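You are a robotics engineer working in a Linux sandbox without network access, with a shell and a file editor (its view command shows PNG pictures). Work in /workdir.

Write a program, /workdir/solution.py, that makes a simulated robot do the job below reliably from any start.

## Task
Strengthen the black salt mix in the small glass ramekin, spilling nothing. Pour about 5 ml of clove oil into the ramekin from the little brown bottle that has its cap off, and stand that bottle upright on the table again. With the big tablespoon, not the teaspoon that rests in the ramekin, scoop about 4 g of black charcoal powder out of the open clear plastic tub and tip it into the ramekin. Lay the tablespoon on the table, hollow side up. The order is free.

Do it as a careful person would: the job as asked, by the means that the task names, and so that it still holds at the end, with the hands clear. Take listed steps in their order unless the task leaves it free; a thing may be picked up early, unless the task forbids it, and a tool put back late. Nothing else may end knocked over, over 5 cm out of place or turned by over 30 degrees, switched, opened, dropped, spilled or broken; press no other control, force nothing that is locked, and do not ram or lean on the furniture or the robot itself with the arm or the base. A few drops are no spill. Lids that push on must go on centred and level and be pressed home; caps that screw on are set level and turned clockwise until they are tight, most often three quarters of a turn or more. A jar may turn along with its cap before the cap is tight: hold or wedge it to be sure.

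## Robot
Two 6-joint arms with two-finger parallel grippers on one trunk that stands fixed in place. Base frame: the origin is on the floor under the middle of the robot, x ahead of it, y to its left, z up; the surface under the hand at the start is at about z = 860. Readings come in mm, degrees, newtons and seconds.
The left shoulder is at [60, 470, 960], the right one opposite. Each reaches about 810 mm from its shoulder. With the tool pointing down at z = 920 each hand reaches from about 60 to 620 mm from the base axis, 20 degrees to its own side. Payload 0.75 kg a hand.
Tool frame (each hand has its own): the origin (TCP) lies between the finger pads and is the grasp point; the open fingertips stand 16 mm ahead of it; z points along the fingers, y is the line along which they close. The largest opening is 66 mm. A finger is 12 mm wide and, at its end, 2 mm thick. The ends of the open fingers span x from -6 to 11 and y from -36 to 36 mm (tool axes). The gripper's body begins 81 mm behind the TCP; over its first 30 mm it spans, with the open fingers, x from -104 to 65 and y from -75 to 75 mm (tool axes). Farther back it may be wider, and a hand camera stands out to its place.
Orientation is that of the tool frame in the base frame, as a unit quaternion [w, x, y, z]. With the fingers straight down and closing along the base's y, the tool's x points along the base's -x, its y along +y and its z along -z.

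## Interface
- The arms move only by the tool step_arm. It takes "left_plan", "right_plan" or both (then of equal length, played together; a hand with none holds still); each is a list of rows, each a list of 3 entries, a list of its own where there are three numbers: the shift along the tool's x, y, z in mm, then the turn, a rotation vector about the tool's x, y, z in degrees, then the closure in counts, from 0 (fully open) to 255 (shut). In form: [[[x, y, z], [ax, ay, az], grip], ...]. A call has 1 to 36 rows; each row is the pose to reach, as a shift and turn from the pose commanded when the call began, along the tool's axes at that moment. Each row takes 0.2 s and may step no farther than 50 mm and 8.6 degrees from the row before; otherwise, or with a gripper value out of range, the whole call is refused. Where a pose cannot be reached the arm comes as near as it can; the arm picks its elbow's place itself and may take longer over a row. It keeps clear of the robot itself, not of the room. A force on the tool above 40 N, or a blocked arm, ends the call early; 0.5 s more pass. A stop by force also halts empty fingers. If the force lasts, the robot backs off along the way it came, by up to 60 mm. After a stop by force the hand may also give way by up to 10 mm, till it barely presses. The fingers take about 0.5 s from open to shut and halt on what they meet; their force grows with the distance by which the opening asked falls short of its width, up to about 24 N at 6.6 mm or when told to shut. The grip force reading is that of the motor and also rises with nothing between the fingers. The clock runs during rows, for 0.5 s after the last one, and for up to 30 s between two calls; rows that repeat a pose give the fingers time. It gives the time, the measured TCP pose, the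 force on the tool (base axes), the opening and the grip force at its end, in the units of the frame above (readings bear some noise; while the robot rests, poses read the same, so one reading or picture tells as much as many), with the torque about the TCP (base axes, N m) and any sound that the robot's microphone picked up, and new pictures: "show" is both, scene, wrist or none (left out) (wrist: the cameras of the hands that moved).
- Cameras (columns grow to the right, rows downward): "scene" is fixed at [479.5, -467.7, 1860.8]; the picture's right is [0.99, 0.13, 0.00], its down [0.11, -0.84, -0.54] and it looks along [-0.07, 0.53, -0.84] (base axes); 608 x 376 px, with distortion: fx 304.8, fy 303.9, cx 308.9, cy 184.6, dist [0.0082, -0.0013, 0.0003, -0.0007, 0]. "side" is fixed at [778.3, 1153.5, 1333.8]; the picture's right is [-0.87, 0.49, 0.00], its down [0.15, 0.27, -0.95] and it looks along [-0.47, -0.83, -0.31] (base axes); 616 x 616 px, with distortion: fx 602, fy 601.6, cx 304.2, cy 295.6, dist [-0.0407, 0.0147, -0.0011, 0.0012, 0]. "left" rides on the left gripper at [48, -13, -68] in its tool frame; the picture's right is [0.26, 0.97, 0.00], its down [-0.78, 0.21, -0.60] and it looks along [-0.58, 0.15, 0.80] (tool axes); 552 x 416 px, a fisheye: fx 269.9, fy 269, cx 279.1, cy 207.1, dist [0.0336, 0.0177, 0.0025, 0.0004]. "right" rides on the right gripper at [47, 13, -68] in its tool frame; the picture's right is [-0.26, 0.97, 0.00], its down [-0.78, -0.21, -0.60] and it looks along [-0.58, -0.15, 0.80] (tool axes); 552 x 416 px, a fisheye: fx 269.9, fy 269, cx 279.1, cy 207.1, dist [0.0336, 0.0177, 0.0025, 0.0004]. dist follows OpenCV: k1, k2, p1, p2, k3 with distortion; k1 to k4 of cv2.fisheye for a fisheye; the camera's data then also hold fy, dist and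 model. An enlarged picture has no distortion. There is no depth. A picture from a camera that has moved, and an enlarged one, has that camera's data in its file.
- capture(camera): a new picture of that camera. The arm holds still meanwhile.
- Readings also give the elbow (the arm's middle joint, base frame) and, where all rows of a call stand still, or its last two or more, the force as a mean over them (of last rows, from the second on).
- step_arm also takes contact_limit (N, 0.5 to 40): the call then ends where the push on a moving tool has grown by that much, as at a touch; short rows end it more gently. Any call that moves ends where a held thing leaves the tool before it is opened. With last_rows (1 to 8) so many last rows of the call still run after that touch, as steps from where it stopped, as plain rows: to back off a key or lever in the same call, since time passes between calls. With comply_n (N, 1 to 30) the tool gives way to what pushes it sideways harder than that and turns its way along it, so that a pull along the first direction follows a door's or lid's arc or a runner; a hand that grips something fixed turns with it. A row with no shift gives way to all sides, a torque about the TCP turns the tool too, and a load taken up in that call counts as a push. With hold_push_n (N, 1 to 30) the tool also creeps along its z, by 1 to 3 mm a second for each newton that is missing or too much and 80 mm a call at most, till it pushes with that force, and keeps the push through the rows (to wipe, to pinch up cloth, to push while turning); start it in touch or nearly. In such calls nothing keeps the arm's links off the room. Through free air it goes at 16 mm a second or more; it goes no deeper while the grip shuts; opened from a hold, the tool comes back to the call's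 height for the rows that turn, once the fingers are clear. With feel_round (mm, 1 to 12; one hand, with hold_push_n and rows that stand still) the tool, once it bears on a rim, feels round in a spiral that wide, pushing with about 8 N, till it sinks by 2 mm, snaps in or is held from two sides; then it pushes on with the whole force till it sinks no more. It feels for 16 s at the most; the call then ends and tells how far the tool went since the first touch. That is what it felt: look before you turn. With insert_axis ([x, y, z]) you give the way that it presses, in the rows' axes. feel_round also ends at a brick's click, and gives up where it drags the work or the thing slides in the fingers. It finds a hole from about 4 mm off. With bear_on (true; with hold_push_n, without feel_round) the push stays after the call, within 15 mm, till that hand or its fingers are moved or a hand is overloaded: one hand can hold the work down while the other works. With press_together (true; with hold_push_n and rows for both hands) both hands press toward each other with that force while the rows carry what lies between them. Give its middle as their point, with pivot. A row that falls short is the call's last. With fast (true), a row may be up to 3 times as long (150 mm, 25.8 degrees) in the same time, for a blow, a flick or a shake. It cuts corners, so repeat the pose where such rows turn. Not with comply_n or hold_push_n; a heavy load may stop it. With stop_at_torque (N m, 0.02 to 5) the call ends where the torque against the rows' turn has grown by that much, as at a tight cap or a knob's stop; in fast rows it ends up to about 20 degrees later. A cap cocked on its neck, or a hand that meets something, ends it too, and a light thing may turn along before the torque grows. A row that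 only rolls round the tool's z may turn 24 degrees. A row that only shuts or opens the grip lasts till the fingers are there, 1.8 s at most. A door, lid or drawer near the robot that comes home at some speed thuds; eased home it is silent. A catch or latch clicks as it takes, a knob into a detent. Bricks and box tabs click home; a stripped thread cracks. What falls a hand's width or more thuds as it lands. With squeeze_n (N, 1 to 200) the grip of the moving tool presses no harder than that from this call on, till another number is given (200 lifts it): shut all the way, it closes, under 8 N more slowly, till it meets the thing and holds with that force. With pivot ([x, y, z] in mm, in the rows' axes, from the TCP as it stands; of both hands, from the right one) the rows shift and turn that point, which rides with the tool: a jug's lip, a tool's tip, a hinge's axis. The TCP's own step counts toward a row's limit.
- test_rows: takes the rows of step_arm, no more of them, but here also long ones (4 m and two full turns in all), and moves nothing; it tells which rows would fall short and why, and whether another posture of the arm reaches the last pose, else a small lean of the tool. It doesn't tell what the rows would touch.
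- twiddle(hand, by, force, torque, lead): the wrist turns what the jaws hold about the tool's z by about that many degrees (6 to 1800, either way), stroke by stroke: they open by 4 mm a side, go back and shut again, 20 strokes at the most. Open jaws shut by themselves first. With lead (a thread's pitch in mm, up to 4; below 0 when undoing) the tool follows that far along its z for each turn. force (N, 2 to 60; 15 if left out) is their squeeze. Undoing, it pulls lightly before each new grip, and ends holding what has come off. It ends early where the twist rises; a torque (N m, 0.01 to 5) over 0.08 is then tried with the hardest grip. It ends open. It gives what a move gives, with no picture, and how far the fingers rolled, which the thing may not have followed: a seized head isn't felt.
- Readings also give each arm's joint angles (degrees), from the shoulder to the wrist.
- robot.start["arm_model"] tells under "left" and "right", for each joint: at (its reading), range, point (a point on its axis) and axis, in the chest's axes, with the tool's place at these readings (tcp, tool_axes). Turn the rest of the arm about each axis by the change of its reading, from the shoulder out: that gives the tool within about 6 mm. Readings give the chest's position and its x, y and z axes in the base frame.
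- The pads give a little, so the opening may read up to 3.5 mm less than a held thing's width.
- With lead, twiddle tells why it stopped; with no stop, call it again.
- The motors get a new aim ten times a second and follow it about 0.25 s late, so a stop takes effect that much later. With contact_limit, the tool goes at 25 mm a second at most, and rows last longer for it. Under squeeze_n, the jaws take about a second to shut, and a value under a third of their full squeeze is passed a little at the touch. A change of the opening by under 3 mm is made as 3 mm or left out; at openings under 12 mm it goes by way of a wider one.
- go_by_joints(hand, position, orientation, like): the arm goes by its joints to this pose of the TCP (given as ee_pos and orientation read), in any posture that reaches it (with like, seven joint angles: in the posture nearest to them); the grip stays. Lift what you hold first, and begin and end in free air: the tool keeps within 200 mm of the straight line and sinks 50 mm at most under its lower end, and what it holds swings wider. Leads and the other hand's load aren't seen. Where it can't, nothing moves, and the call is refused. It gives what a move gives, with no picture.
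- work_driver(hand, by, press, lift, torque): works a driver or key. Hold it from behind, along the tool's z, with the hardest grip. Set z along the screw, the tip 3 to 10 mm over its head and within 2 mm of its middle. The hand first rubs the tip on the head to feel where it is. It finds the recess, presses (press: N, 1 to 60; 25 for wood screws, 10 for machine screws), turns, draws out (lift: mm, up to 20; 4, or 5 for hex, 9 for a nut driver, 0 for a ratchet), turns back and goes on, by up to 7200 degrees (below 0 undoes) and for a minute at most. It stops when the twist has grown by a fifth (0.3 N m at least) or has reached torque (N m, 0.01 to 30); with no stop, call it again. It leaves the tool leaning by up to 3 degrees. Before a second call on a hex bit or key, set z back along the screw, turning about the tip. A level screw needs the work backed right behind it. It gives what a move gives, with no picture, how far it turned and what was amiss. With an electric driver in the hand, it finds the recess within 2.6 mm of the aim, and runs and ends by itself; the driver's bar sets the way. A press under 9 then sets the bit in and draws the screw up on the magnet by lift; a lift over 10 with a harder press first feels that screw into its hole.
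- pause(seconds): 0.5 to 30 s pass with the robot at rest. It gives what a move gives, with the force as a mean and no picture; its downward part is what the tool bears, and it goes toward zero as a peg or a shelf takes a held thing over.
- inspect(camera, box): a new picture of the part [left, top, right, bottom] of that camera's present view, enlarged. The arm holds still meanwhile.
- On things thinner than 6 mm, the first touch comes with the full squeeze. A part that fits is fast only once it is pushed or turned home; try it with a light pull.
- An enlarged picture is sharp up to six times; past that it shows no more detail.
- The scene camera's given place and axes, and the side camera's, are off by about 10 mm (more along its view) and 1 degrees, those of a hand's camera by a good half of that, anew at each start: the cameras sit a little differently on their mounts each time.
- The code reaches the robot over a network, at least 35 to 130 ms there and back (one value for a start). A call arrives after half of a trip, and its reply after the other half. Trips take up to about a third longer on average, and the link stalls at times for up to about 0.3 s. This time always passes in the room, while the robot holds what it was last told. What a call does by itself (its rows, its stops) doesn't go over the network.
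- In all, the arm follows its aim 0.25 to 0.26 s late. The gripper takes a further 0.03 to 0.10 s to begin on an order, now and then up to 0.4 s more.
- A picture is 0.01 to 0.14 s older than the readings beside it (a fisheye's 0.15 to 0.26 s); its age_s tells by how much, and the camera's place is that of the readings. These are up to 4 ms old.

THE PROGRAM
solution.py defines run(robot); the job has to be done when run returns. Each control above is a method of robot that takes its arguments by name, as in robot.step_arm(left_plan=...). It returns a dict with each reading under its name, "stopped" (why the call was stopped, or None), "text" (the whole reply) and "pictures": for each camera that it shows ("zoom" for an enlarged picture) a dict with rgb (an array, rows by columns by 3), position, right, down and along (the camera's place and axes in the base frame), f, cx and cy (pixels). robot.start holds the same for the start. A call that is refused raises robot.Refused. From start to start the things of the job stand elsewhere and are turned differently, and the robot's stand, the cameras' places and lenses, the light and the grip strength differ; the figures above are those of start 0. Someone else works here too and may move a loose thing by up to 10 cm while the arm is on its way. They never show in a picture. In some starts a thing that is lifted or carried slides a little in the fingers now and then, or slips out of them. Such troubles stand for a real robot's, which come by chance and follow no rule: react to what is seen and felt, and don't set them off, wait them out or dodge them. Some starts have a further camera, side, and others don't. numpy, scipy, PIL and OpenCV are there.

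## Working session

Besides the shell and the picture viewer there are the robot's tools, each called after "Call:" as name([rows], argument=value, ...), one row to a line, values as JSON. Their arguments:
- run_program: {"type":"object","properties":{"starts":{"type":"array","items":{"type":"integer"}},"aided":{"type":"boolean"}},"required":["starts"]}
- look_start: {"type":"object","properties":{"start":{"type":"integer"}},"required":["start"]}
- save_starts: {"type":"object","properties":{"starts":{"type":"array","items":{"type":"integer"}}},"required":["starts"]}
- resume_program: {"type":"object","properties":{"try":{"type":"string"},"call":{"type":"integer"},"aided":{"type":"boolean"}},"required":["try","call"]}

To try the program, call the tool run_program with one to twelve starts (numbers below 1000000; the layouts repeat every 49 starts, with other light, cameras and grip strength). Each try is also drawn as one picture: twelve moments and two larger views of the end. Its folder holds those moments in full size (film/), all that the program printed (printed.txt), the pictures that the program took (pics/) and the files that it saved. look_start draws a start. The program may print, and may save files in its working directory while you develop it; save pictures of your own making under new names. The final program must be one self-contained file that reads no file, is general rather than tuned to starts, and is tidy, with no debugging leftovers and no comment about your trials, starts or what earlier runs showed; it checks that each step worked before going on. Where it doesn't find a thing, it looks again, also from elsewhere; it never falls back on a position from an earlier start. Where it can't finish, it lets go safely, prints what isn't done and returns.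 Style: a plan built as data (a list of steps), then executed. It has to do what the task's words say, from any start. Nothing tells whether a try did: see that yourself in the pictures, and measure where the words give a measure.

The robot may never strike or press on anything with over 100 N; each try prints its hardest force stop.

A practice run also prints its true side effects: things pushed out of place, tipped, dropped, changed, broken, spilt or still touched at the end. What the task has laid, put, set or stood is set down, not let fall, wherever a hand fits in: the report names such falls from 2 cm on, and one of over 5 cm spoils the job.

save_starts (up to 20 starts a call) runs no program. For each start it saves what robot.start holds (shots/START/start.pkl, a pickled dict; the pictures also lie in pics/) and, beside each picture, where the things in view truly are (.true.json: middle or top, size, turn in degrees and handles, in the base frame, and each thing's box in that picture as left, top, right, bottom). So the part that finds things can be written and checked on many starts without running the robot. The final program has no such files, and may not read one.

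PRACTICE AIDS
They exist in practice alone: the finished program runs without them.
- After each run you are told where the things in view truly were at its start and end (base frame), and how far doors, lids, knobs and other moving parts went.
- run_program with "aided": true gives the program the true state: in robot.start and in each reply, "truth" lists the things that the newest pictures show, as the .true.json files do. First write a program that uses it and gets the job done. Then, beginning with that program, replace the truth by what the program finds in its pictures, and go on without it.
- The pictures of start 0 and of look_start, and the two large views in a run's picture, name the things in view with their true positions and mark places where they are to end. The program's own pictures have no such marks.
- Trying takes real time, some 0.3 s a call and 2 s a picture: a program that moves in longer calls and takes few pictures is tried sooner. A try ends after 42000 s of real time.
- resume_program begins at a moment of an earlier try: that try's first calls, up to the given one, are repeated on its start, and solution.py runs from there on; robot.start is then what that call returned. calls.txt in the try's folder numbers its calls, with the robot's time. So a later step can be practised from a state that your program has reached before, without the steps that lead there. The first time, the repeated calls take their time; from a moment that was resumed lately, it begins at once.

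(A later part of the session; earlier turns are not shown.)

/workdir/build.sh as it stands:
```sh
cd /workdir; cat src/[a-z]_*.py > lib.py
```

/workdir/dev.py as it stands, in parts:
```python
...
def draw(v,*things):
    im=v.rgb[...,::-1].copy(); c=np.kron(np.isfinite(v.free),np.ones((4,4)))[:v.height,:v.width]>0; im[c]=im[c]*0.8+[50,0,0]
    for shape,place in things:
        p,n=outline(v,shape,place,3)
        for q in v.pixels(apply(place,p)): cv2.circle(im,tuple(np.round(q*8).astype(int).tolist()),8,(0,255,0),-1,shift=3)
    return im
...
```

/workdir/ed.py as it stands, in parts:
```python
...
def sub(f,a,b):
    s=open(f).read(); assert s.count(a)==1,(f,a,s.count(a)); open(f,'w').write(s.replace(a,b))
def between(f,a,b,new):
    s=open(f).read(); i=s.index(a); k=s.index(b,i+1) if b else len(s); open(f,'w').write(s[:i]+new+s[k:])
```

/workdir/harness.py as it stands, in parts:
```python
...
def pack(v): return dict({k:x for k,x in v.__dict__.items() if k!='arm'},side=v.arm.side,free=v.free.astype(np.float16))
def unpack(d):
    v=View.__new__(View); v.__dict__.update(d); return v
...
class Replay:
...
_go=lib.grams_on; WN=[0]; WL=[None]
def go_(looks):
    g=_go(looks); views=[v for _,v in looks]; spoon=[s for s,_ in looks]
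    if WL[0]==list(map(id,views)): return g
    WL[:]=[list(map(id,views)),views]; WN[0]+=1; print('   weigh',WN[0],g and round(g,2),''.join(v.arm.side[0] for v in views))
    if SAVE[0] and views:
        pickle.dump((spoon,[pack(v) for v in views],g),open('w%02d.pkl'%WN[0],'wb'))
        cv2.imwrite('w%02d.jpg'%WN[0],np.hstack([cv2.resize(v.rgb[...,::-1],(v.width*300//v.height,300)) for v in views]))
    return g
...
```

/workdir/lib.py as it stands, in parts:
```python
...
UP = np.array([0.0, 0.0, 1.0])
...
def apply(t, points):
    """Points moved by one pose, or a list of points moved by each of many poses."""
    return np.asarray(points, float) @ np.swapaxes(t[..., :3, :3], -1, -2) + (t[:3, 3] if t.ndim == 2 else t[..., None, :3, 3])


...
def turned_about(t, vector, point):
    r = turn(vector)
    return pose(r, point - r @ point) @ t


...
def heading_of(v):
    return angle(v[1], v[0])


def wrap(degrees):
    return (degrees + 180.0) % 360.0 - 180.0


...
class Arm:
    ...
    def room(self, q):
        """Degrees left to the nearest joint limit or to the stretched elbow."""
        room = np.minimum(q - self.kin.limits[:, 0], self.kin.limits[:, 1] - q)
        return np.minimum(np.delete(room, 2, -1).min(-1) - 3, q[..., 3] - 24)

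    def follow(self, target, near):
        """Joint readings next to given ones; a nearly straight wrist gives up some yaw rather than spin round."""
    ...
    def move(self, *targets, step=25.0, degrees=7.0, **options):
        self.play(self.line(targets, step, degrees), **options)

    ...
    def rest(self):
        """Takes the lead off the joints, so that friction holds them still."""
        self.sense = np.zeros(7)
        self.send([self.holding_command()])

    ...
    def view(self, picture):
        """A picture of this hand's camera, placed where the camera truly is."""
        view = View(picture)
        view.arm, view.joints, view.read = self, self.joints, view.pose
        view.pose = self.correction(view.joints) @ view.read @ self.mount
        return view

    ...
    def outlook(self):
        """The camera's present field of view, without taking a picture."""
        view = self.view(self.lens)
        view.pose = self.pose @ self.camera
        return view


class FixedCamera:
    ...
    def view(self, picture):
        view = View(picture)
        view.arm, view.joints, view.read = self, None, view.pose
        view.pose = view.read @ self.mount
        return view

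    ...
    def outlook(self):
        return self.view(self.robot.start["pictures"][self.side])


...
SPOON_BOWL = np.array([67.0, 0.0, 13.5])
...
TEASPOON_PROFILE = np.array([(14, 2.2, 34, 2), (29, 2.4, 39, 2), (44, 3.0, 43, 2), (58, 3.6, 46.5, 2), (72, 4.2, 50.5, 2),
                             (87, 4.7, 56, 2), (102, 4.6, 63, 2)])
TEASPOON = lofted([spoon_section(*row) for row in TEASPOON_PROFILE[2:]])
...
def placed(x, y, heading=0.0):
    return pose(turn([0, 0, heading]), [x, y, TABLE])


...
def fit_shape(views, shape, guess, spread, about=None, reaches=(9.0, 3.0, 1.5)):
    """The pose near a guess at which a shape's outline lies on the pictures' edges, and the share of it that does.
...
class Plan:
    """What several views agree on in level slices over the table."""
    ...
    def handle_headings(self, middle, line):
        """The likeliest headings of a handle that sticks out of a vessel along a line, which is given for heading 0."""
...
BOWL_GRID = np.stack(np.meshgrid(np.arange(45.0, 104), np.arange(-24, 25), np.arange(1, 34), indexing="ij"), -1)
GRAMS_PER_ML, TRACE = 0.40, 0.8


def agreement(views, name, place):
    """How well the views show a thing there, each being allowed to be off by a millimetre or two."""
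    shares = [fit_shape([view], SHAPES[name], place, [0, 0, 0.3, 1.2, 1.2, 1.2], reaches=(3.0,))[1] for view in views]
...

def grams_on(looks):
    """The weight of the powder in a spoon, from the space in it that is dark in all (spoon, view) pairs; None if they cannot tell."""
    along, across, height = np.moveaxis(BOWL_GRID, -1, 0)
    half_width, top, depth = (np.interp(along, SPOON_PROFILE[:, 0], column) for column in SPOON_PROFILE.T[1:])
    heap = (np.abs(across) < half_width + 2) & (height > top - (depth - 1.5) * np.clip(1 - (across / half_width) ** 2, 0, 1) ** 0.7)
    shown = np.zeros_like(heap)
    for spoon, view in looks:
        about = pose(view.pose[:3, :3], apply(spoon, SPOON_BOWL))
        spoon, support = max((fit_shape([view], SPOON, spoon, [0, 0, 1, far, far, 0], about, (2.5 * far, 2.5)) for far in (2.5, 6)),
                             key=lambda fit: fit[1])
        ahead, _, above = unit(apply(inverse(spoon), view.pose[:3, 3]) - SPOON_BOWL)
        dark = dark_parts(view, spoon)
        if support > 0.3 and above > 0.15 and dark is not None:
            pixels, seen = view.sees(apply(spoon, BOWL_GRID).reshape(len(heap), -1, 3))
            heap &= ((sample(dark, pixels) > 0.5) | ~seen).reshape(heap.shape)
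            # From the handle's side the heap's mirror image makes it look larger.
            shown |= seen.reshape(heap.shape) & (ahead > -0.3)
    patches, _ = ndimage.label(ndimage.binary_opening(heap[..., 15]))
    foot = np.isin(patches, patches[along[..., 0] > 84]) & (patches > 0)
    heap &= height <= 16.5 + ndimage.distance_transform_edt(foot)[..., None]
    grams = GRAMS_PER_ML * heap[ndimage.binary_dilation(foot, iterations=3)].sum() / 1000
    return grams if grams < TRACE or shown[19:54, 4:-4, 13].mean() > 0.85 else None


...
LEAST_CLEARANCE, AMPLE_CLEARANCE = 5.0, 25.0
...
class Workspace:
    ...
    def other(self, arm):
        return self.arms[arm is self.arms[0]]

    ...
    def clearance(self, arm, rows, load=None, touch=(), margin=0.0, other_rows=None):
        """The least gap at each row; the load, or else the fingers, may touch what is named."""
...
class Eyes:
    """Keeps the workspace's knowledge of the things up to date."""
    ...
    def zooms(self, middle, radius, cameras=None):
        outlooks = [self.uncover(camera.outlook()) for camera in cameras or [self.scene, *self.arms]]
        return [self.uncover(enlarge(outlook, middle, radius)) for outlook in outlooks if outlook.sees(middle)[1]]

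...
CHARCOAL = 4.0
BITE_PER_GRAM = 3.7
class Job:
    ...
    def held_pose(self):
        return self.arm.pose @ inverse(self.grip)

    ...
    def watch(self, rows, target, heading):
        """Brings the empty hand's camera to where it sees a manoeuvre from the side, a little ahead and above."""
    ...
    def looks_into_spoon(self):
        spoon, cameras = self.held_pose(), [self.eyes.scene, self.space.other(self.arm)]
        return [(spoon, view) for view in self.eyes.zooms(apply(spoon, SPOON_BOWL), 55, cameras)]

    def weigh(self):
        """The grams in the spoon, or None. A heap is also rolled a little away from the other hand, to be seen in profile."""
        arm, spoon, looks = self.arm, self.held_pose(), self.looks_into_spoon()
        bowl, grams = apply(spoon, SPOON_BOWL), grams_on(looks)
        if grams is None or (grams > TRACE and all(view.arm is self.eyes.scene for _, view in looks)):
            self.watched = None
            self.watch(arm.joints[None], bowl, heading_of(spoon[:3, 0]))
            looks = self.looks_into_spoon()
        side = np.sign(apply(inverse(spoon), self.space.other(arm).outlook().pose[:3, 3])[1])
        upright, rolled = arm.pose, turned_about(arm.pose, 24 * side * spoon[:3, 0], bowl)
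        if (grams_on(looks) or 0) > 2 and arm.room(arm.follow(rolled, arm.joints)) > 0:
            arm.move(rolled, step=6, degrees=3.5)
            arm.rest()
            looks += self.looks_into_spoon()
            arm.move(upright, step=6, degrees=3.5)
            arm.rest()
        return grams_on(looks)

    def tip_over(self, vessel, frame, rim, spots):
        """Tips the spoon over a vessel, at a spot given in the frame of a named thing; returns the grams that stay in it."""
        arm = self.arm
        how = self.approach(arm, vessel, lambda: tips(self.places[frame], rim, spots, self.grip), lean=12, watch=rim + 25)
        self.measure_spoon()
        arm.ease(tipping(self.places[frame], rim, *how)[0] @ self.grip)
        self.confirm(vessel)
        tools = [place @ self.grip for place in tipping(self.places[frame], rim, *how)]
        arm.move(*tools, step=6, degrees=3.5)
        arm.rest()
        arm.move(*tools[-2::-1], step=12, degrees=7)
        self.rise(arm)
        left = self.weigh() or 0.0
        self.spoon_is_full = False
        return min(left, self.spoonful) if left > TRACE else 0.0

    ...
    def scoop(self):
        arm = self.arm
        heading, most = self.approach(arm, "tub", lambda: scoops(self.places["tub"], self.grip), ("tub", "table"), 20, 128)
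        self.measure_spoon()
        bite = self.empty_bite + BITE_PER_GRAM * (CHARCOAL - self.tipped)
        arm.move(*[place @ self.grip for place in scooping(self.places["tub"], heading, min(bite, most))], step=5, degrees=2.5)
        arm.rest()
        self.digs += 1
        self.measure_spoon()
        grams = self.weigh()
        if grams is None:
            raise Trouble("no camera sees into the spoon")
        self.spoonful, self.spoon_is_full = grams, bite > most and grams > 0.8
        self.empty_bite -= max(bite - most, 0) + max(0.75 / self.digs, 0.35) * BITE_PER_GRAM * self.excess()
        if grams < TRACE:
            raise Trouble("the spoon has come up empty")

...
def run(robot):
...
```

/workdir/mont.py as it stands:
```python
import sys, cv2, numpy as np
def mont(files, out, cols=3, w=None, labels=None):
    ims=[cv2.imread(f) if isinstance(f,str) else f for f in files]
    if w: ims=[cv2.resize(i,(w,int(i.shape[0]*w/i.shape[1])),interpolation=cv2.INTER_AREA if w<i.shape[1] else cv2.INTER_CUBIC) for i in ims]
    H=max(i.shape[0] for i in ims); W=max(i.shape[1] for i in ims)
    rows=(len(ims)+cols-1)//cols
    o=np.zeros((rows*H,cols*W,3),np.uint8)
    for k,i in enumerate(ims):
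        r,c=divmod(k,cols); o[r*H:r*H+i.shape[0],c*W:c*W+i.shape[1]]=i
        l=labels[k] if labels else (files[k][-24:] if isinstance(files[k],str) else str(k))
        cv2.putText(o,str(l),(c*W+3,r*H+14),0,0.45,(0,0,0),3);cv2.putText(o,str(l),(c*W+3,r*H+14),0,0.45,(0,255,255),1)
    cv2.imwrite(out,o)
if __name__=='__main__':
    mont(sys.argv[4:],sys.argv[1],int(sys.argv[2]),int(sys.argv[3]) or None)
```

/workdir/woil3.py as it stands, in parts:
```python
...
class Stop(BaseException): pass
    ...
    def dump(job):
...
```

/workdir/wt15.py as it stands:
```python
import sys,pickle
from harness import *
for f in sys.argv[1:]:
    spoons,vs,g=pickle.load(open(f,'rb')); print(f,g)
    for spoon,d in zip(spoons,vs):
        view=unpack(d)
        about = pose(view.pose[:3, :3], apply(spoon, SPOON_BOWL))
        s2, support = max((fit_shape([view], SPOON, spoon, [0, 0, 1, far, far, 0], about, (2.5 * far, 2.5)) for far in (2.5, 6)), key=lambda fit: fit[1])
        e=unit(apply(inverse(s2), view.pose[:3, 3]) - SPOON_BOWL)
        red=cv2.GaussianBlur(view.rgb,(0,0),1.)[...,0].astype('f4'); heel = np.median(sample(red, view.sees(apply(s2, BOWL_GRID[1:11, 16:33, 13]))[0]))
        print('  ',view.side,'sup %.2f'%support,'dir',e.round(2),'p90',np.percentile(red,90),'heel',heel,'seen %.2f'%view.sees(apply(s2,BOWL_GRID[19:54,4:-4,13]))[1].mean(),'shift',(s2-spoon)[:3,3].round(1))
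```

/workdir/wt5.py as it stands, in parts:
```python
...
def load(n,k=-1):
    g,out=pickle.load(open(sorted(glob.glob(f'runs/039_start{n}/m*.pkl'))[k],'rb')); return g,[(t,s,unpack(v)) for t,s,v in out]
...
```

View /workdir/v/a.jpg

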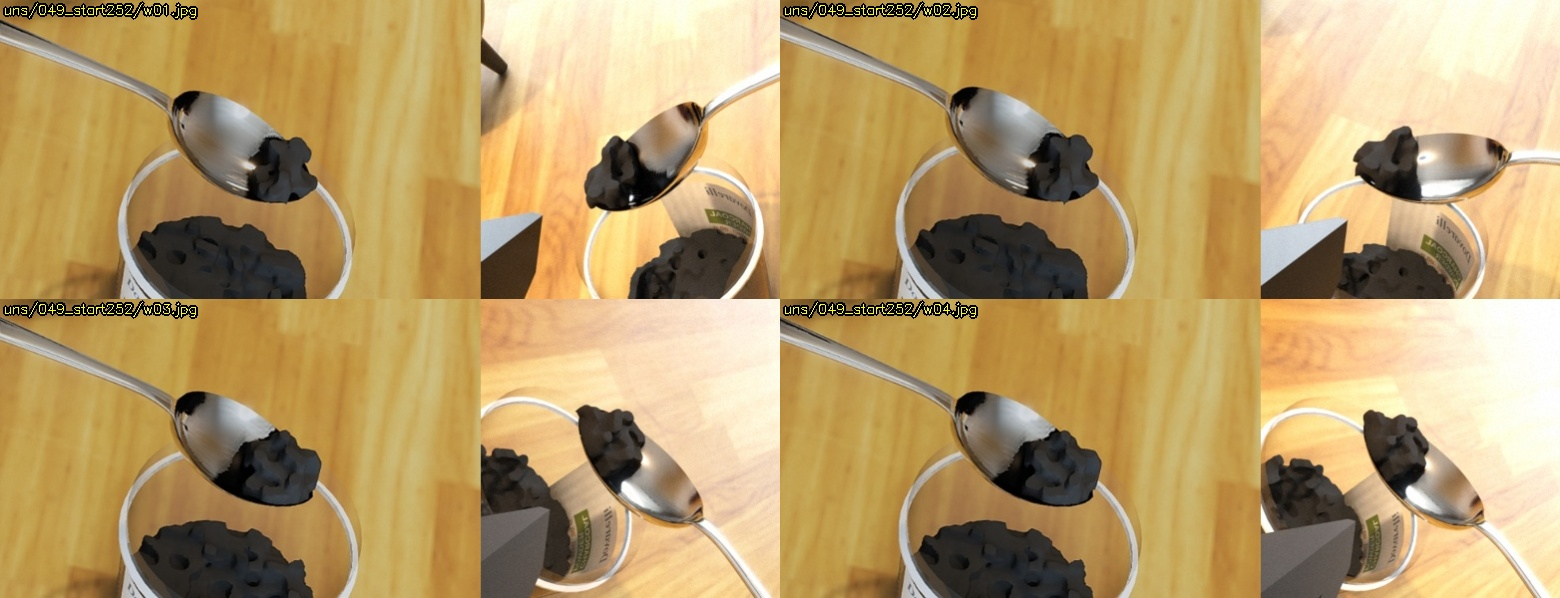

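```bash
cd /workdir; cat > e15.py <<'E'
from ed import *
between(j,"    def weigh(self):","    def tip_over(",'''    def turn_spoon(self, vector):
        """Turns the spoon about its bowl, if there is room for that."""
        arm = self.arm
        goal = turned_about(arm.pose, vector, apply(self.held_pose(), SPOON_BOWL))
        joints = arm.follow(goal, arm.joints)
        if arm.room(joints) < 0 or self.space.clearance(arm, [joints], touch=("tub",))[0] < LEAST_CLEARANCE:
            return False
        arm.move(goal, step=6, degrees=3.5)
        arm.rest()
        return True

    def camera_bearing(self):
        """By how many degrees the other hand's camera lies to the left of where the spoon points."""
        spoon, camera = self.held_pose(), self.space.other(self.arm).outlook().pose
        return wrap(heading_of(camera[:3, 3] - apply(spoon, SPOON_BOWL)) - heading_of(spoon[:3, 0]))

    def weigh(self):
        """The grams in the spoon, or None. A heap is also rolled a little away from the other hand, to be seen in profile."""
        spoon, looks = self.held_pose(), self.looks_into_spoon()
        grams = grams_on(looks, FROM_BESIDE)
        if grams is None or (grams > TRACE and all(view.arm is self.eyes.scene for _, view in looks)):
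            self.watched = None
            self.watch(self.arm.joints[None], apply(spoon, SPOON_BOWL), heading_of(spoon[:3, 0]))
            if abs(bearing := self.camera_bearing()) > 85:
                self.turn_spoon(np.sign(bearing) * min(abs(bearing) - 75, 35) * UP)
            looks = self.looks_into_spoon()
            grams = grams_on(looks, FROM_BEHIND)
        roll = 24 * np.sign(self.camera_bearing()) * self.held_pose()[:3, 0]
        if grams is not None and grams > 2 and self.turn_spoon(roll):
            grams = grams_on(looks + self.looks_into_spoon(), FROM_BEHIND)
            self.turn_spoon(-roll)
        return grams

''')
sub(j,'''        bite = self.empty_bite + BITE_PER_GRAM * (CHARCOAL - self.tipped)
''','''        bite = self.empty_bite + BITE_PER_GRAM * (CHARCOAL - self.tipped)
        self.spoonful = TRACE
''')
sub(e,'''GRAMS_PER_ML, TRACE = 0.40, 0.8
''','''GRAMS_PER_ML, TRACE = 0.40, 0.8

# Cosines of the angle between the spoon's tip and a camera; from the handle's side the heap's mirror image makes it look larger.
FROM_BESIDE, FROM_BEHIND = -0.3, -0.7
''')
sub(e,"def grams_on(looks):","def grams_on(looks, least_ahead):")
sub(e,'''            # From the handle's side the heap's mirror image makes it look larger.
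            shown |= seen.reshape(heap.shape) & (ahead > -0.3)''','''            shown |= seen.reshape(heap.shape) & (ahead > least_ahead)''')
sub('harness.py','''def go_(looks):
    g=_go(looks);''','''def go_(looks,k):
    g=_go(looks,k);''')
E
cat ed.py; python e15.py; sh build.sh; grep -n -A3 "def tip_over" lib.py; grep -v "^   fit" runs/049_start254/out.txt | cut -c1-150 | sed -n '/STEP take the tablespoon/,/get a better hold/p' | grep -v "open left\|missing \[\]\|search"
```

```text
import os
g='src/g_moves.py'; j='src/i_job.py'; p='src/f_plan.py'; h='src/h_eyes.py'; z='src/z_run.py'; e='src/e_vision.py'; b='src/b_arm.py'; d='src/d_shapes.py'; c='src/c_calib.py'; a='src/a_geom.py'
def sub(f,a,b):
    s=open(f).read(); assert s.count(a)==1,(f,a,s.count(a)); open(f,'w').write(s.replace(a,b))
def between(f,a,b,new):
    s=open(f).read(); i=s.index(a); k=s.index(b,i+1) if b else len(s); open(f,'w').write(s[:i]+new+s[k:])
1790:    def tip_over(self, vessel, frame, rim, spots):
1791-        """Tips the spoon over a vessel, at a spot given in the frame of a named thing; returns the grams that stay in it."""
1792-        arm = self.arm
1793-        how = self.approach(arm, vessel, lambda: tips(self.places[frame], rim, spots, self.grip), lean=12, watch=rim + 25)
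STEP take the tablespoon call 145 t 191.2
   open right 32 {} 31.9 0.1 [ 269.5 -468.1 1138.9]
= manoeuvre (114, 54, 27) call 148
   ease right [ 2.6 -5.  -0.2] F [-1.3 -1.5 -0.9]
Could not take the tablespoon: the spoon is not where it should be
STEP get clear call 159 t 208.1
   open right 31.9 {'squeeze_n': 200} 31.9 0.0 [ 474.7 -182.7  920.8]
= missing ['spoon'] call 169
STEP find the things call 169 t 217.2
   cand spoon [(523, -111, 0.78)]
STEP take the tablespoon call 176 t 217.2
   open right 32 {} 31.9 0.1 [ 269.5 -467.5 1143.1]
= manoeuvre (102, 54, 40) call 177
   ease right [ 3.3 -6.2 -3.7] F [-9.  -6.  -4.6]
   ease right [ 2.  -2.7  4.7] F [-0.6  1.  -1.2]
   open right 0 {'squeeze_n': 200} 9.1 33.1 [525.9 -90.6 879.5]
   open right 0 {} 9.1 32.9 [526.  -90.6 879.6]
   grip slant 101.9 u -36 in tool [ 7.4  0.1 13.1] w 9.1
   open right 0 {'squeeze_n': 1.5} 10.3 3.1 [526.3 -90.5 879.7]
Could not take the tablespoon: the right arm stopped: stopped in row 12 (right hand): the held thing left the tool; the commanded pose is now the meas
STEP get clear call 194 t 241.6
   open right 30 {'squeeze_n': 200} 30.0 0.0 [513.8 -88.9 918.3]
STEP find the things call 203 t 251.3
   cand spoon [(529, -105, 0.54), (811, 27, 0.22), (889, 534, 0.22), (853, 633, 0.22)]
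STEP draw the tablespoon within reach call 210 t 251.3
   open right 20 {} 19.9 0.1 [ 269.4 -468.7 1139.7]
= manoeuvre (120, 15, array([-46.98, -17.1 ,   0.  ])) call 211
   ease right [ 1.8 -2.8 -1.3] F [-8.3 -3.3 -3.8]
   ease right [ 0.3 -0.3  0.8] F [-11.8  -4.8  -5. ]
   ease right [0.4 0.8 1.9] F [-11.5  -4.3  -4. ]
Could not draw the tablespoon within reach: the spoon is not where it should be
STEP get clear call 228 t 273.6
   open right 30 {'squeeze_n': 200} 30.0 0.1 [ 482.5 -149.3  971.2]
STEP draw the tablespoon within reach call 236 t 281.5
   open right 20 {} 19.9 0.1 [ 270.5 -471.1 1140.8]
= manoeuvre (105, -15, array([ 46.98, -17.1 ,   0.  ])) call 237
   ease right [ 0.   0.7 -1.2] F [-2.3 -0.1 -1.8]
   ease right [-0.3  0.2  1. ] F [9.2 6.  1.4]
   ease right [-0.6  0.5 -1.2] F [ 2.   1.4 -1.9]
Could not draw the tablespoon within reach: the spoon is not where it should be
STEP get clear call 253 t 301.6
   open right 30 {'squeeze_n': 200} 30.0 0.1 [ 538.4 -158.   968.8]
STEP take the tablespoon call 261 t 309.5
   open right 32 {} 33.1 0.0 [ 269.3 -471.7 1141.6]
= manoeuvre (126, 126, 0) call 262
   ease right [2.2 1.4 2.2] F [-17.9  -7.9  -5.2]
   ease right [ 0.  -0.3  4.4] F [24.3  9.5  2.9]
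   open right 0 {'squeeze_n': 200} 8.9 33.4 [ 530.7 -103.4  877.6]
   open right 0 {} 8.9 33.3 [ 530.7 -103.4  877.7]
   grip slant 126.4 u -32 in tool [ 2.1 -0.  13.1] w 8.9
STEP lay the tablespoon more handily call 275 t 330.5
= manoeuvre (array([[   0.5 ,    0.87,    0.  ,  520.  ],       [  -0.87,    0.5 ,    0.  , -240.  ],       [   0.  ,    0.  ,    1.  ,  860.  ],     
   ease right [1.1 0.1 2. ] F [-15.3  -4.1  -1.8]
   open right 0 {'squeeze_n': 3.0} 9.8 3.7 [ 510.2 -220.3  879.5]
   open right 28 {'squeeze_n': 200} 27.8 0.3 [ 509.3 -220.6  877.2]
STEP take the tablespoon call 290 t 350.9
   open right 32 {} 31.7 0.0 [ 268.9 -466.7 1141.5]
= manoeuvre (54, 54, 15) call 293
   ease right [ 0.6 -1.5 -2.2] F [-5.9 -5.7 -3.3]
   ease right [ 0.4 -0.8  3.2] F [ -9.7 -11.   -3.1]
   open right 0 {'squeeze_n': 200} 9.1 33.6 [ 505.4 -210.8  879.3]
   open right 0 {} 9.1 32.7 [ 505.5 -210.7  879.6]
   grip slant 53.6 u -36 in tool [ 9.8 -0.   8.1] w 9.1
   grip slant 53.6 u -36 in tool [ 9.8 -0.   8.1] w 9.1
STEP get a better hold of the tablespoon call 310 t 375.9
```

```bash
cd /workdir; d=runs/049_start254; awk '/call 203/,/call 275/' $d/out.txt | grep "spoon s\|STEP" | cut -c1-120
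```

```text
STEP find the things call 203 t 251.3
   fit 69 call 210 spoon sr 0.46 at [ 528.9 -113.3  860. ] d [ 8.2 -1.   0. ] [ 0.   0.  -0.7]
   fit 70 call 210 spoon sr 0.57 at [ 525.4 -108.4  861. ] d [ 3.  -1.3 -0.3] [-0.   0.8 -3.1]
   fit 71 call 210 spoon sr 0.40 at [ 532.6 -117.1  861. ] d [12.4 -0.2  0.1] [-0.   0.5  1.7]
STEP draw the tablespoon within reach call 210 t 251.3
   fit 75 call 217 spoon s 0.65 at [ 525.4 -109.   861. ] d [ 0.6 -0.1 -0. ] [ 0.  -0.1  0.2]
   fit 77 call 228 spoon s 0.51 at [ 484.3 -117.4  861. ] d [-8.   5.8  1.6] [ 0.   1.4 -5.2]
   fit 78 call 228 spoon s 0.60 at [ 487.5 -119.4  860. ] d [-5.8  6.4  0. ] [ 0.   0.  -3.4]
   fit 79 call 228 spoon s 0.61 at [ 490.9 -119.1  861. ] d [-6.   7.  -1.9] [-0.  -0.5 -1.8]
STEP get clear call 228 t 273.6
   fit 83 call 236 spoon s 0.60 at [ 491.3 -118.5  861. ] d [-0.6  0.4 -0.1] [-0.   0.1  0.4]
STEP draw the tablespoon within reach call 236 t 281.5
   fit 86 call 242 spoon s 0.59 at [ 491.1 -118.5  861. ] d [ 0.  -0.2  0.1] [-0.  -0.  -0.2]
   fit 87 call 245 spoon s 0.62 at [ 491.2 -118.2  861. ] d [-0.3  0.1 -0. ] [0. 0. 0.]
   fit 88 call 253 spoon s 0.49 at [ 533.5 -124.3  861. ] d [-11.2  -4.3   1.1] [-0.   0.7  2.6]
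   fit 89 call 253 spoon s 0.60 at [ 530.  -125.3  860. ] d [-10.3  -5.3   0. ] [0.  0.  1.4]
   fit 90 call 253 spoon s 0.66 at [ 527.2 -126.3  861. ] d [-9.3 -5.4 -1.4] [ 0.   0.1 -0.3]
STEP get clear call 253 t 301.6
   fit 94 call 261 spoon s 0.64 at [ 527.2 -126.   861. ] d [-0.2 -0.  -0. ] [-0.  0. -0.]
STEP take the tablespoon call 261 t 309.5
```

Call:
run_program(starts=[252,301,310,328,327,306,319,323])

```text
start 252: the program ran to its end; ended at 481 s after 371 calls; force stops 0; side effects: none; picture: runs/050_start252/film.png
truly, at the start (base frame, mm): clove oil bottle middle [562.0, 279.0, 890.0], turned 18.0 degrees; glass ramekin middle [497.0, 50.0, 879.0], turned -90.0 degrees; oak table top [762.0, -236.0, 860.0], turned -89.0 degrees; tablespoon middle [498.0, -379.0, 869.0], turned -152.0 degrees; charcoal tub middle [597.0, -149.0, 902.0], turned -27.0 degrees; teaspoon middle [509.0, 86.0, 897.0], turned -106.0 degrees
truly, at the end (base frame, mm): clove oil bottle middle [562.0, 279.0, 890.0], turned 17.0 degrees; glass ramekin middle [497.0, 50.0, 879.0], turned -90.0 degrees; oak table top [762.0, -236.0, 860.0], turned -89.0 degrees; tablespoon middle [464.0, -406.0, 869.0], turned -84.0 degrees; charcoal tub middle [595.0, -149.0, 902.0], turned -25.0 degrees
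truly, parts that move: cauldron handle turns from 0 (shut) to 207 (open) degrees: -0 at the start, -0 to -0 on the way, -0 at the end; grinder head turns from 0 (shut) to 360 (open) degrees: 0 at the start, 0 to 0 on the way, 0 at the end
Done, with about 3.7 g of charcoal.

start 301: the program ran to its end; ended at 535 s after 458 calls; force stops 0; side effects: none; picture: runs/050_start301/film.png
truly, at the start (base frame, mm): clove oil bottle middle [562.0, 279.0, 890.0], turned 18.0 degrees; glass ramekin middle [497.0, 50.0, 879.0], turned -90.0 degrees; oak table top [762.0, -236.0, 860.0], turned -89.0 degrees; tablespoon middle [498.0, -379.0, 869.0], turned -152.0 degrees; charcoal tub middle [597.0, -149.0, 902.0], turned -27.0 degrees; teaspoon middle [509.0, 86.0, 897.0], turned -106.0 degrees
truly, at the end (base frame, mm): clove oil bottle middle [563.0, 279.0, 890.0], turned 17.0 degrees; glass ramekin middle [497.0, 50.0, 879.0], turned -90.0 degrees; oak table top [762.0, -236.0, 860.0], turned -89.0 degrees; tablespoon middle [516.0, -324.0, 869.0], turned -61.0 degrees; charcoal tub middle [595.0, -148.0, 902.0], turned -25.0 degrees
truly, parts that move: cauldron handle turns from 0 (shut) to 207 (open) degrees: -0 at the start, -0 to -0 on the way, -0 at the end; grinder head turns from 0 (shut) to 360 (open) degrees: 0 at the start, 0 to 0 on the way, 0 at the end
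Could not take the tablespoon: the spoon is not where it should be
Done, with about 4.2 g of charcoal.

start 310: the program ran to its end; ended at 444 s after 353 calls; force stops 0; side effects: none; picture: runs/050_start310/film.png
truly, at the start (base frame, mm): clove oil bottle middle [504.0, 225.0, 890.0], turned -7.0 degrees; glass ramekin middle [550.0, -14.0, 879.0], turned -90.0 degrees; oak table top [762.0, -386.0, 860.0], turned -89.0 degrees; tablespoon middle [593.0, -375.0, 869.0], turned -120.0 degrees; charcoal tub middle [679.0, -178.0, 902.0], turned -66.0 degrees; teaspoon middle [562.0, 22.0, 897.0], turned -106.0 degrees
truly, at the end (base frame, mm): clove oil bottle middle [505.0, 224.0, 890.0], turned -7.0 degrees; glass ramekin middle [550.0, -14.0, 879.0], turned -90.0 degrees; oak table top [762.0, -386.0, 860.0], turned -89.0 degrees; tablespoon middle [600.0, -362.0, 869.0], turned -60.0 degrees; charcoal tub middle [679.0, -178.0, 902.0], turned -66.0 degrees
truly, parts that move: cauldron handle turns from 0 (shut) to 207 (open) degrees: -0 at the start, -0 to -0 on the way, -0 at the end; grinder head turns from 0 (shut) to 360 (open) degrees: 0 at the start, 0 to 0 on the way, 0 at the end
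Done, with about 4.1 g of charcoal.

start 328: the program ran to its end; ended at 379 s after 319 calls; force stops 0; side effects: none; picture: runs/050_start328/film.png
truly, at the start (base frame, mm): clove oil bottle middle [613.0, 177.0, 890.0], turned 59.0 degrees; glass ramekin middle [527.0, 0.0, 879.0], turned -90.0 degrees; oak table top [712.0, -286.0, 860.0], turned -89.0 degrees; tablespoon middle [495.0, -364.0, 869.0], turned 31.0 degrees; charcoal tub middle [660.0, -189.0, 902.0], turned 121.0 degrees; teaspoon middle [539.0, 36.0, 897.0], turned -106.0 degrees
truly, at the end (base frame, mm): clove oil bottle middle [614.0, 174.0, 890.0], turned 58.0 degrees; glass ramekin middle [527.0, 0.0, 879.0], turned -90.0 degrees; oak table top [712.0, -286.0, 860.0], turned -89.0 degrees; tablespoon middle [476.0, -364.0, 869.0], turned 40.0 degrees; charcoal tub middle [659.0, -189.0, 902.0], turned 122.0 degrees
truly, parts that move: cauldron handle turns from 0 (shut) to 207 (open) degrees: -0 at the start, -0 to -0 on the way, -0 at the end; grinder head turns from 0 (shut) to 360 (open) degrees: 0 at the start, 0 to 0 on the way, 0 at the end
Done, with about 4.2 g of charcoal.

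start 327: the program ran to its end; ended at 379 s after 309 calls; force stops 0; side effects: none; picture: runs/050_start327/film.png
truly, at the start (base frame, mm): clove oil bottle middle [582.0, 212.0, 890.0], turned -9.0 degrees; glass ramekin middle [500.0, 41.0, 879.0], turned -90.0 degrees; oak table top [712.0, -286.0, 860.0], turned -89.0 degrees; tablespoon middle [484.0, -290.0, 869.0], turned 159.0 degrees; charcoal tub middle [608.0, -127.0, 902.0], turned -116.0 degrees; teaspoon middle [512.0, 77.0, 897.0], turned -106.0 degrees
truly, at the end (base frame, mm): clove oil bottle middle [583.0, 214.0, 890.0], turned -9.0 degrees; glass ramekin middle [500.0, 41.0, 879.0], turned -90.0 degrees; oak table top [712.0, -286.0, 860.0], turned -89.0 degrees; tablespoon middle [478.0, -281.0, 869.0], turned 100.0 degrees; charcoal tub middle [607.0, -127.0, 902.0], turned -115.0 degrees
truly, parts that move: cauldron handle turns from 0 (shut) to 207 (open) degrees: -0 at the start, -0 to -0 on the way, -0 at the end; grinder head turns from 0 (shut) to 360 (open) degrees: 0 at the start, 0 to 0 on the way, 0 at the end
Done, with about 4.4 g of charcoal.

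start 306: the program ran to its end; ended at 435 s after 341 calls; force stops 0; side effects: none; picture: runs/050_start306/film.png
truly, at the start (base frame, mm): clove oil bottle middle [487.0, 357.0, 890.0], turned -103.0 degrees; glass ramekin middle [550.0, 136.0, 879.0], turned -90.0 degrees; oak table top [762.0, -236.0, 860.0], turned -89.0 degrees; tablespoon middle [538.0, -295.0, 869.0], turned 119.0 degrees; charcoal tub middle [614.0, 17.0, 902.0], turned 94.0 degrees; teaspoon middle [562.0, 172.0, 897.0], turned -106.0 degrees
truly, at the end (base frame, mm): clove oil bottle middle [487.0, 356.0, 890.0], turned -103.0 degrees; glass ramekin middle [550.0, 136.0, 879.0], turned -90.0 degrees; oak table top [762.0, -236.0, 860.0], turned -89.0 degrees; tablespoon middle [438.0, -300.0, 869.0], turned 116.0 degrees; charcoal tub middle [613.0, 15.0, 902.0], turned 94.0 degrees
truly, parts that move: cauldron handle turns from 0 (shut) to 207 (open) degrees: -0 at the start, -0 to -0 on the way, -0 at the end; grinder head turns from 0 (shut) to 360 (open) degrees: 0 at the start, 0 to 0 on the way, 0 at the end
Could not take the tablespoon: the spoon is not where it should be
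Done, with about 3.6 g of charcoal.

start 319: the program ran to its end; ended at 502 s after 377 calls; force stops 0; side effects: none; picture: runs/050_start319/film.png
truly, at the start (base frame, mm): clove oil bottle middle [593.0, 327.0, 890.0], turned 64.0 degrees; glass ramekin middle [500.0, 248.0, 879.0], turned -90.0 degrees; oak table top [712.0, -136.0, 860.0], turned -89.0 degrees; tablespoon middle [405.0, -106.0, 869.0], turned -141.0 degrees; charcoal tub middle [636.0, 155.0, 902.0], turned 78.0 degrees; teaspoon middle [512.0, 284.0, 897.0], turned -106.0 degrees
truly, at the end (base frame, mm): clove oil bottle middle [597.0, 334.0, 890.0], turned 66.0 degrees; glass ramekin middle [500.0, 248.0, 879.0], turned -90.0 degrees; oak table top [712.0, -136.0, 860.0], turned -89.0 degrees; tablespoon middle [407.0, -120.0, 869.0], turned -100.0 degrees; charcoal tub middle [636.0, 155.0, 902.0], turned 78.0 degrees; teaspoon middle [513.0, 284.0, 897.0], turned -105.0 degrees
truly, parts that move: cauldron handle turns from 0 (shut) to 207 (open) degrees: -0 at the start, -0 to -0 on the way, -0 at the end; grinder head turns from 0 (shut) to 360 (open) degrees: 0 at the start, 0 to 0 on the way, 0 at the end
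Could not take the tablespoon: the right arm stopped: stopped in row 9 (right hand): the held thing left the tool; the commanded pose is now the measured one
Done, with about 3.6 g of charcoal.

start 323: the program ran to its end; ended at 468 s after 387 calls; force stops 0; side effects: none; picture: runs/050_start323/film.png
truly, at the start (base frame, mm): clove oil bottle middle [442.0, 142.0, 890.0], turned 111.0 degrees; glass ramekin middle [538.0, 50.0, 879.0], turned -90.0 degrees; oak table top [712.0, -236.0, 860.0], turned -89.0 degrees; tablespoon middle [461.0, -292.0, 869.0], turned -163.0 degrees; charcoal tub middle [577.0, -110.0, 902.0], turned -136.0 degrees; teaspoon middle [550.0, 86.0, 897.0], turned -106.0 degrees
truly, at the end (base frame, mm): clove oil bottle middle [444.0, 141.0, 890.0], turned 112.0 degrees; glass ramekin middle [538.0, 50.0, 879.0], turned -90.0 degrees; oak table top [712.0, -236.0, 860.0], turned -89.0 degrees; tablespoon middle [442.0, -278.0, 869.0], turned 120.0 degrees; charcoal tub middle [576.0, -112.0, 902.0], turned -137.0 degrees
truly, parts that move: cauldron handle turns from 0 (shut) to 207 (open) degrees: -0 at the start, -0 to -0 on the way, -0 at the end; grinder head turns from 0 (shut) to 360 (open) degrees: 0 at the start, 0 to 0 on the way, 0 at the end
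Done, with about 4.4 g of charcoal.
```

```bash
cd /workdir; rm -rf src_050; cp -r src src_050; for d in runs/050*; do echo $d $(grep weigh $d/out.txt | awk '{print $3 $4}'); done; python wt15.py runs/050_start252/w0[1-3].pkl | cut -c1-60; python mont.py v/b.jpg 8 200 runs/050*/end.jpg; ls runs/050_start252/pics | wc -l; ls runs/050_start252/pics | tail -8; ls runs/050_start252/film
```

```text
runs/050_start252 Nonesl 2.33sl 2.11slsl 4.59sl 3.68slsl 0.0s
runs/050_start301 2.12sl 2.01slsl 3.74sl 3.12slsl 5.76sl 5.17slsl 0.0sl 1.97sl 5.01sl 4.18slsl None 0.29l
runs/050_start306 3.37sl 2.39slsl 4.8sl 3.63slsl 0.45s
runs/050_start310 4.46sl 3.41slsl 5.3sl 4.12slsl 0.0sl
runs/050_start319 3.42sr 2.92srsr 4.37sr 3.57srsr 0.0sr
runs/050_start323 2.33sl 1.98slsl 6.54sl 5.43slsl 0.0sl 5.02sl 4.42slsl 0.0sl
runs/050_start327 3.96sl 2.76slsl 5.6sl 4.42slsl 0.54s
runs/050_start328 2.8sl 2.06slsl 4.91sl 4.25slsl 0.19s
runs/050_start252/w01.pkl None
   scene sup 0.49 dir [-0.4  -0.6   0.69] p90 201.0 heel 112
   left sup 0.51 dir [-0.57  0.7   0.43] p90 255.0 heel 158.
runs/050_start252/w02.pkl 2.3324000000000003
   scene sup 0.49 dir [-0.62 -0.52  0.59] p90 201.0 heel 51.
   left sup 0.57 dir [-0.1   0.74  0.67] p90 255.0 heel 172.
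runs/050_start252/w03.pkl 2.1056
   scene sup 0.49 dir [-0.62 -0.52  0.59] p90 201.0 heel 51.
   left sup 0.57 dir [-0.1   0.74  0.67] p90 255.0 heel 172.
   scene sup 0.54 dir [-0.62 -0.23  0.75] p90 201.0 heel 9.0
   left sup 0.43 dir [-0.09  0.95  0.3 ] p90 255.0 heel 159.
300
392_zoom.json
392_zoom.png
402_zoom.json
402_zoom.png
403_zoom.json
403_zoom.png
408_zoom.json
408_zoom.png
00_0s.png
01_18s.png
02_48s.png
03_65s.png
04_100s.png
05_126s.png
06_163s.png
07_208s.png
08_259s.png
09_308s.png
10_387s.png
11_481s.png
```

View /workdir/v/b.jpg

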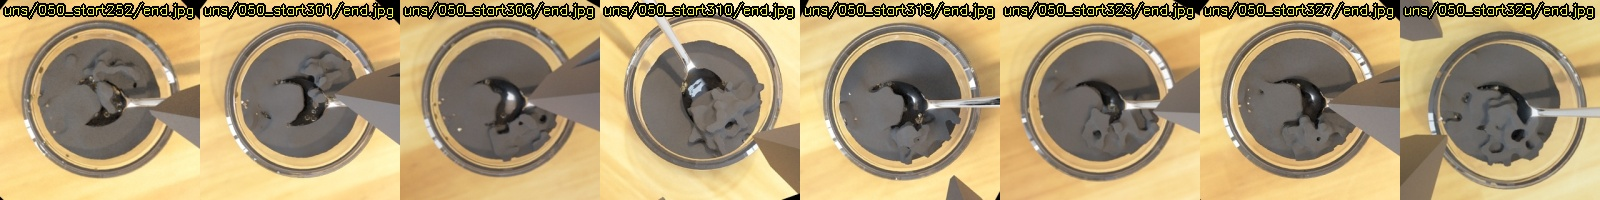

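```bash
cd /workdir; export OMP_NUM_THREADS=1; cat > t9.py <<'E'
import sys,io,contextlib,pickle,os
from harness import *
SAVE[0]=False
class Got(BaseException): pass
def ft(self,plan):
    middle=self.space.places['ramekin'][:3,3]
    z=self.zooms(middle+45*UP,115)
    raise Got(middle,[pack(v) for v in z],[pack(v) for v,_ in plan.views],dict(self.space.places))
Eyes.find_teaspoon=ft
os.makedirs('tsp',exist_ok=True)
for d in sys.argv[1:]:
    try:
        with contextlib.redirect_stdout(io.StringIO()): lib.run(Replay(d))
    except Got as g: pickle.dump(g.args,open('tsp/'+os.path.basename(d)+'.pkl','wb')); print(d,[v['side'] for v in g.args[1]])
    except End as e: print(d,'end',e)
E
time python t9.py runs/050_start310; python - <<'E'
from harness import *
m,z,w,P=pickle.load(open('tsp/050_start310.pkl','rb')); z=[unpack(v) for v in z]; w=[unpack(v) for v in w]
line=TEASPOON_PROFILE[3:, :3] * [0.96, 0, 1]
print(Plan(z).handle_headings(m,line) if z else None,Plan(w).handle_headings(m,line))
V=z or w
ims=[]
for h in list(Plan(V).handle_headings(m,line))+[74]:
    p,s=fit_shape(V,TEASPOON,placed(*m[:2],h),[0,1,3,2,2,0]); print(h,s,fit_shape(w,TEASPOON,placed(*m[:2],h),[0,1,3,2,2,0])[1]); ims.append(cv2.resize(draw(V[0],(TEASPOON,p)),(400,300)))
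cv2.imwrite('v/a.jpg',np.hstack(ims))
E
```

```text
runs/050_start310 ['scene']
[ 16 310 292] [74 34 16]
16 0.15371689399970426 0.1551632932403393
310 0.19925734862447428 0.16897674595917098
292 0.19531480387408037 0.1494227058995955
74 0.5145374198957365 0.5952993966444549
real	0m11.639s
user	0m11.413s
sys	0m0.383s
```

View /workdir/v/a.jpg

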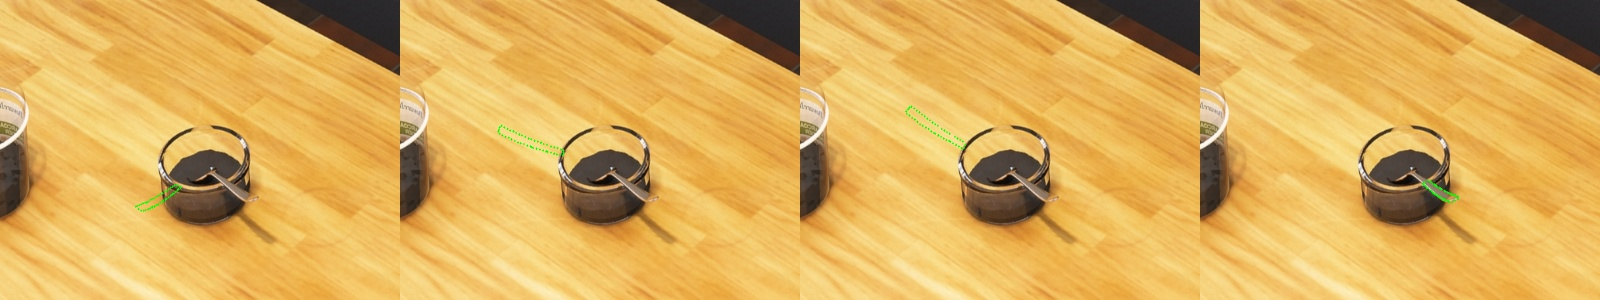

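```bash
cd /workdir; export OMP_NUM_THREADS=1; (python t9.py runs/046* runs/050* >/dev/null & python t9.py runs/048* runs/049* > /dev/null; wait); cat > t10.py <<'E'
from harness import *
import glob
line=TEASPOON_PROFILE[3:, :3] * [0.96, 0, 1]
for f in sorted(glob.glob('tsp/*.pkl')):
    m,z,w,P=pickle.load(open(f,'rb')); z=[unpack(v) for v in z]; w=[unpack(v) for v in w]
    def best(V,H):
        r=sorted(((s,round(heading_of(apply(p,[80,0,50])-m))) for h in H for p,s in [fit_shape(V,TEASPOON,placed(*m[:2],h),[0,1,3,2,2,0])]),reverse=True)
        return '%d %.2f/%.2f'%(r[0][1],r[0][0],max([s for s,h in r if abs(h-r[0][1])>8],default=0))
    print(f[4:-4],len(z),'old',best(z or w,Plan(z or w).handle_headings(m,line)),' new',best(z+w,[h for V in (z,w) if V for h in Plan(V).handle_headings(m,line)]))
E
python t10.py
```

```text
046_start147 1 old 73 0.63/0.15  new 73 0.64/0.16
046_start149 1 old 73 0.64/0.09  new 73 0.64/0.18
046_start151 1 old 72 0.71/0.15  new 73 0.68/0.14
046_start153 1 old 73 0.69/0.11  new 73 0.63/0.17
046_start155 1 old 73 0.51/0.30  new 73 0.59/0.15
046_start157 1 old 72 0.69/0.13  new 73 0.67/0.16
046_start159 1 old 73 0.57/0.15  new 73 0.60/0.21
046_start161 1 old 72 0.73/0.23  new 73 0.65/0.17
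046_start163 1 old 72 0.69/0.15  new 73 0.67/0.16
046_start165 1 old 72 0.72/0.07  new 73 0.64/0.14
046_start167 2 old 73 0.71/0.13  new 74 0.65/0.14
046_start182 1 old 72 0.70/0.00  new 73 0.67/0.17
048_start217 1 old 74 0.72/0.10  new 74 0.69/0.15
048_start218 2 old 73 0.65/0.16  new 73 0.66/0.14
048_start219 1 old 72 0.74/0.00  new 73 0.70/0.17
048_start220 1 old 71 0.73/0.16  new 72 0.68/0.15
048_start221 1 old 72 0.71/0.19  new 73 0.71/0.17
048_start222 1 old 72 0.73/0.16  new 74 0.63/0.16
048_start223 1 old 72 0.71/0.12  new 73 0.68/0.15
048_start224 0 old 73 0.64/0.19  new 73 0.64/0.19
048_start225 1 old 72 0.70/0.16  new 73 0.67/0.14
048_start226 1 old 72 0.65/0.12  new 73 0.63/0.17
048_start227 1 old 73 0.54/0.12  new 73 0.61/0.15
048_start228 2 old 73 0.63/0.38  new 73 0.63/0.22
049_start246 1 old 72 0.73/0.20  new 73 0.66/0.22
049_start248 1 old 72 0.72/0.15  new 73 0.66/0.12
049_start250 1 old 74 0.70/0.14  new 73 0.67/0.14
049_start252 1 old 73 0.68/0.10  new 74 0.64/0.14
049_start254 1 old 73 0.72/0.00  new 73 0.67/0.14
049_start256 1 old 72 0.67/0.14  new 73 0.65/0.19
049_start258 1 old 73 0.61/0.24  new 73 0.63/0.23
049_start260 2 old 72 0.59/0.13  new 72 0.65/0.15
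049_start262 1 old 72 0.71/0.15  new 72 0.68/0.14
049_start264 1 old 73 0.72/0.10  new 73 0.66/0.14
049_start278 1 old 73 0.57/0.00  new 73 0.64/0.13
049_start279 1 old 72 0.72/0.15  new 73 0.64/0.14
050_start252 1 old 73 0.68/0.10  new 74 0.64/0.14
050_start301 1 old 73 0.69/0.12  new 73 0.63/0.12
050_start306 1 old 72 0.73/0.00  new 73 0.67/0.19
050_start310 1 old -50 0.20/0.20  new 73 0.58/0.17
050_start319 1 old 72 0.73/0.15  new 72 0.70/0.15
050_start323 1 old 72 0.72/0.16  new 72 0.66/0.15
050_start327 1 old 72 0.72/0.08  new 73 0.68/0.15
050_start328 1 old 72 0.54/0.16  new 73 0.57/0.16
```

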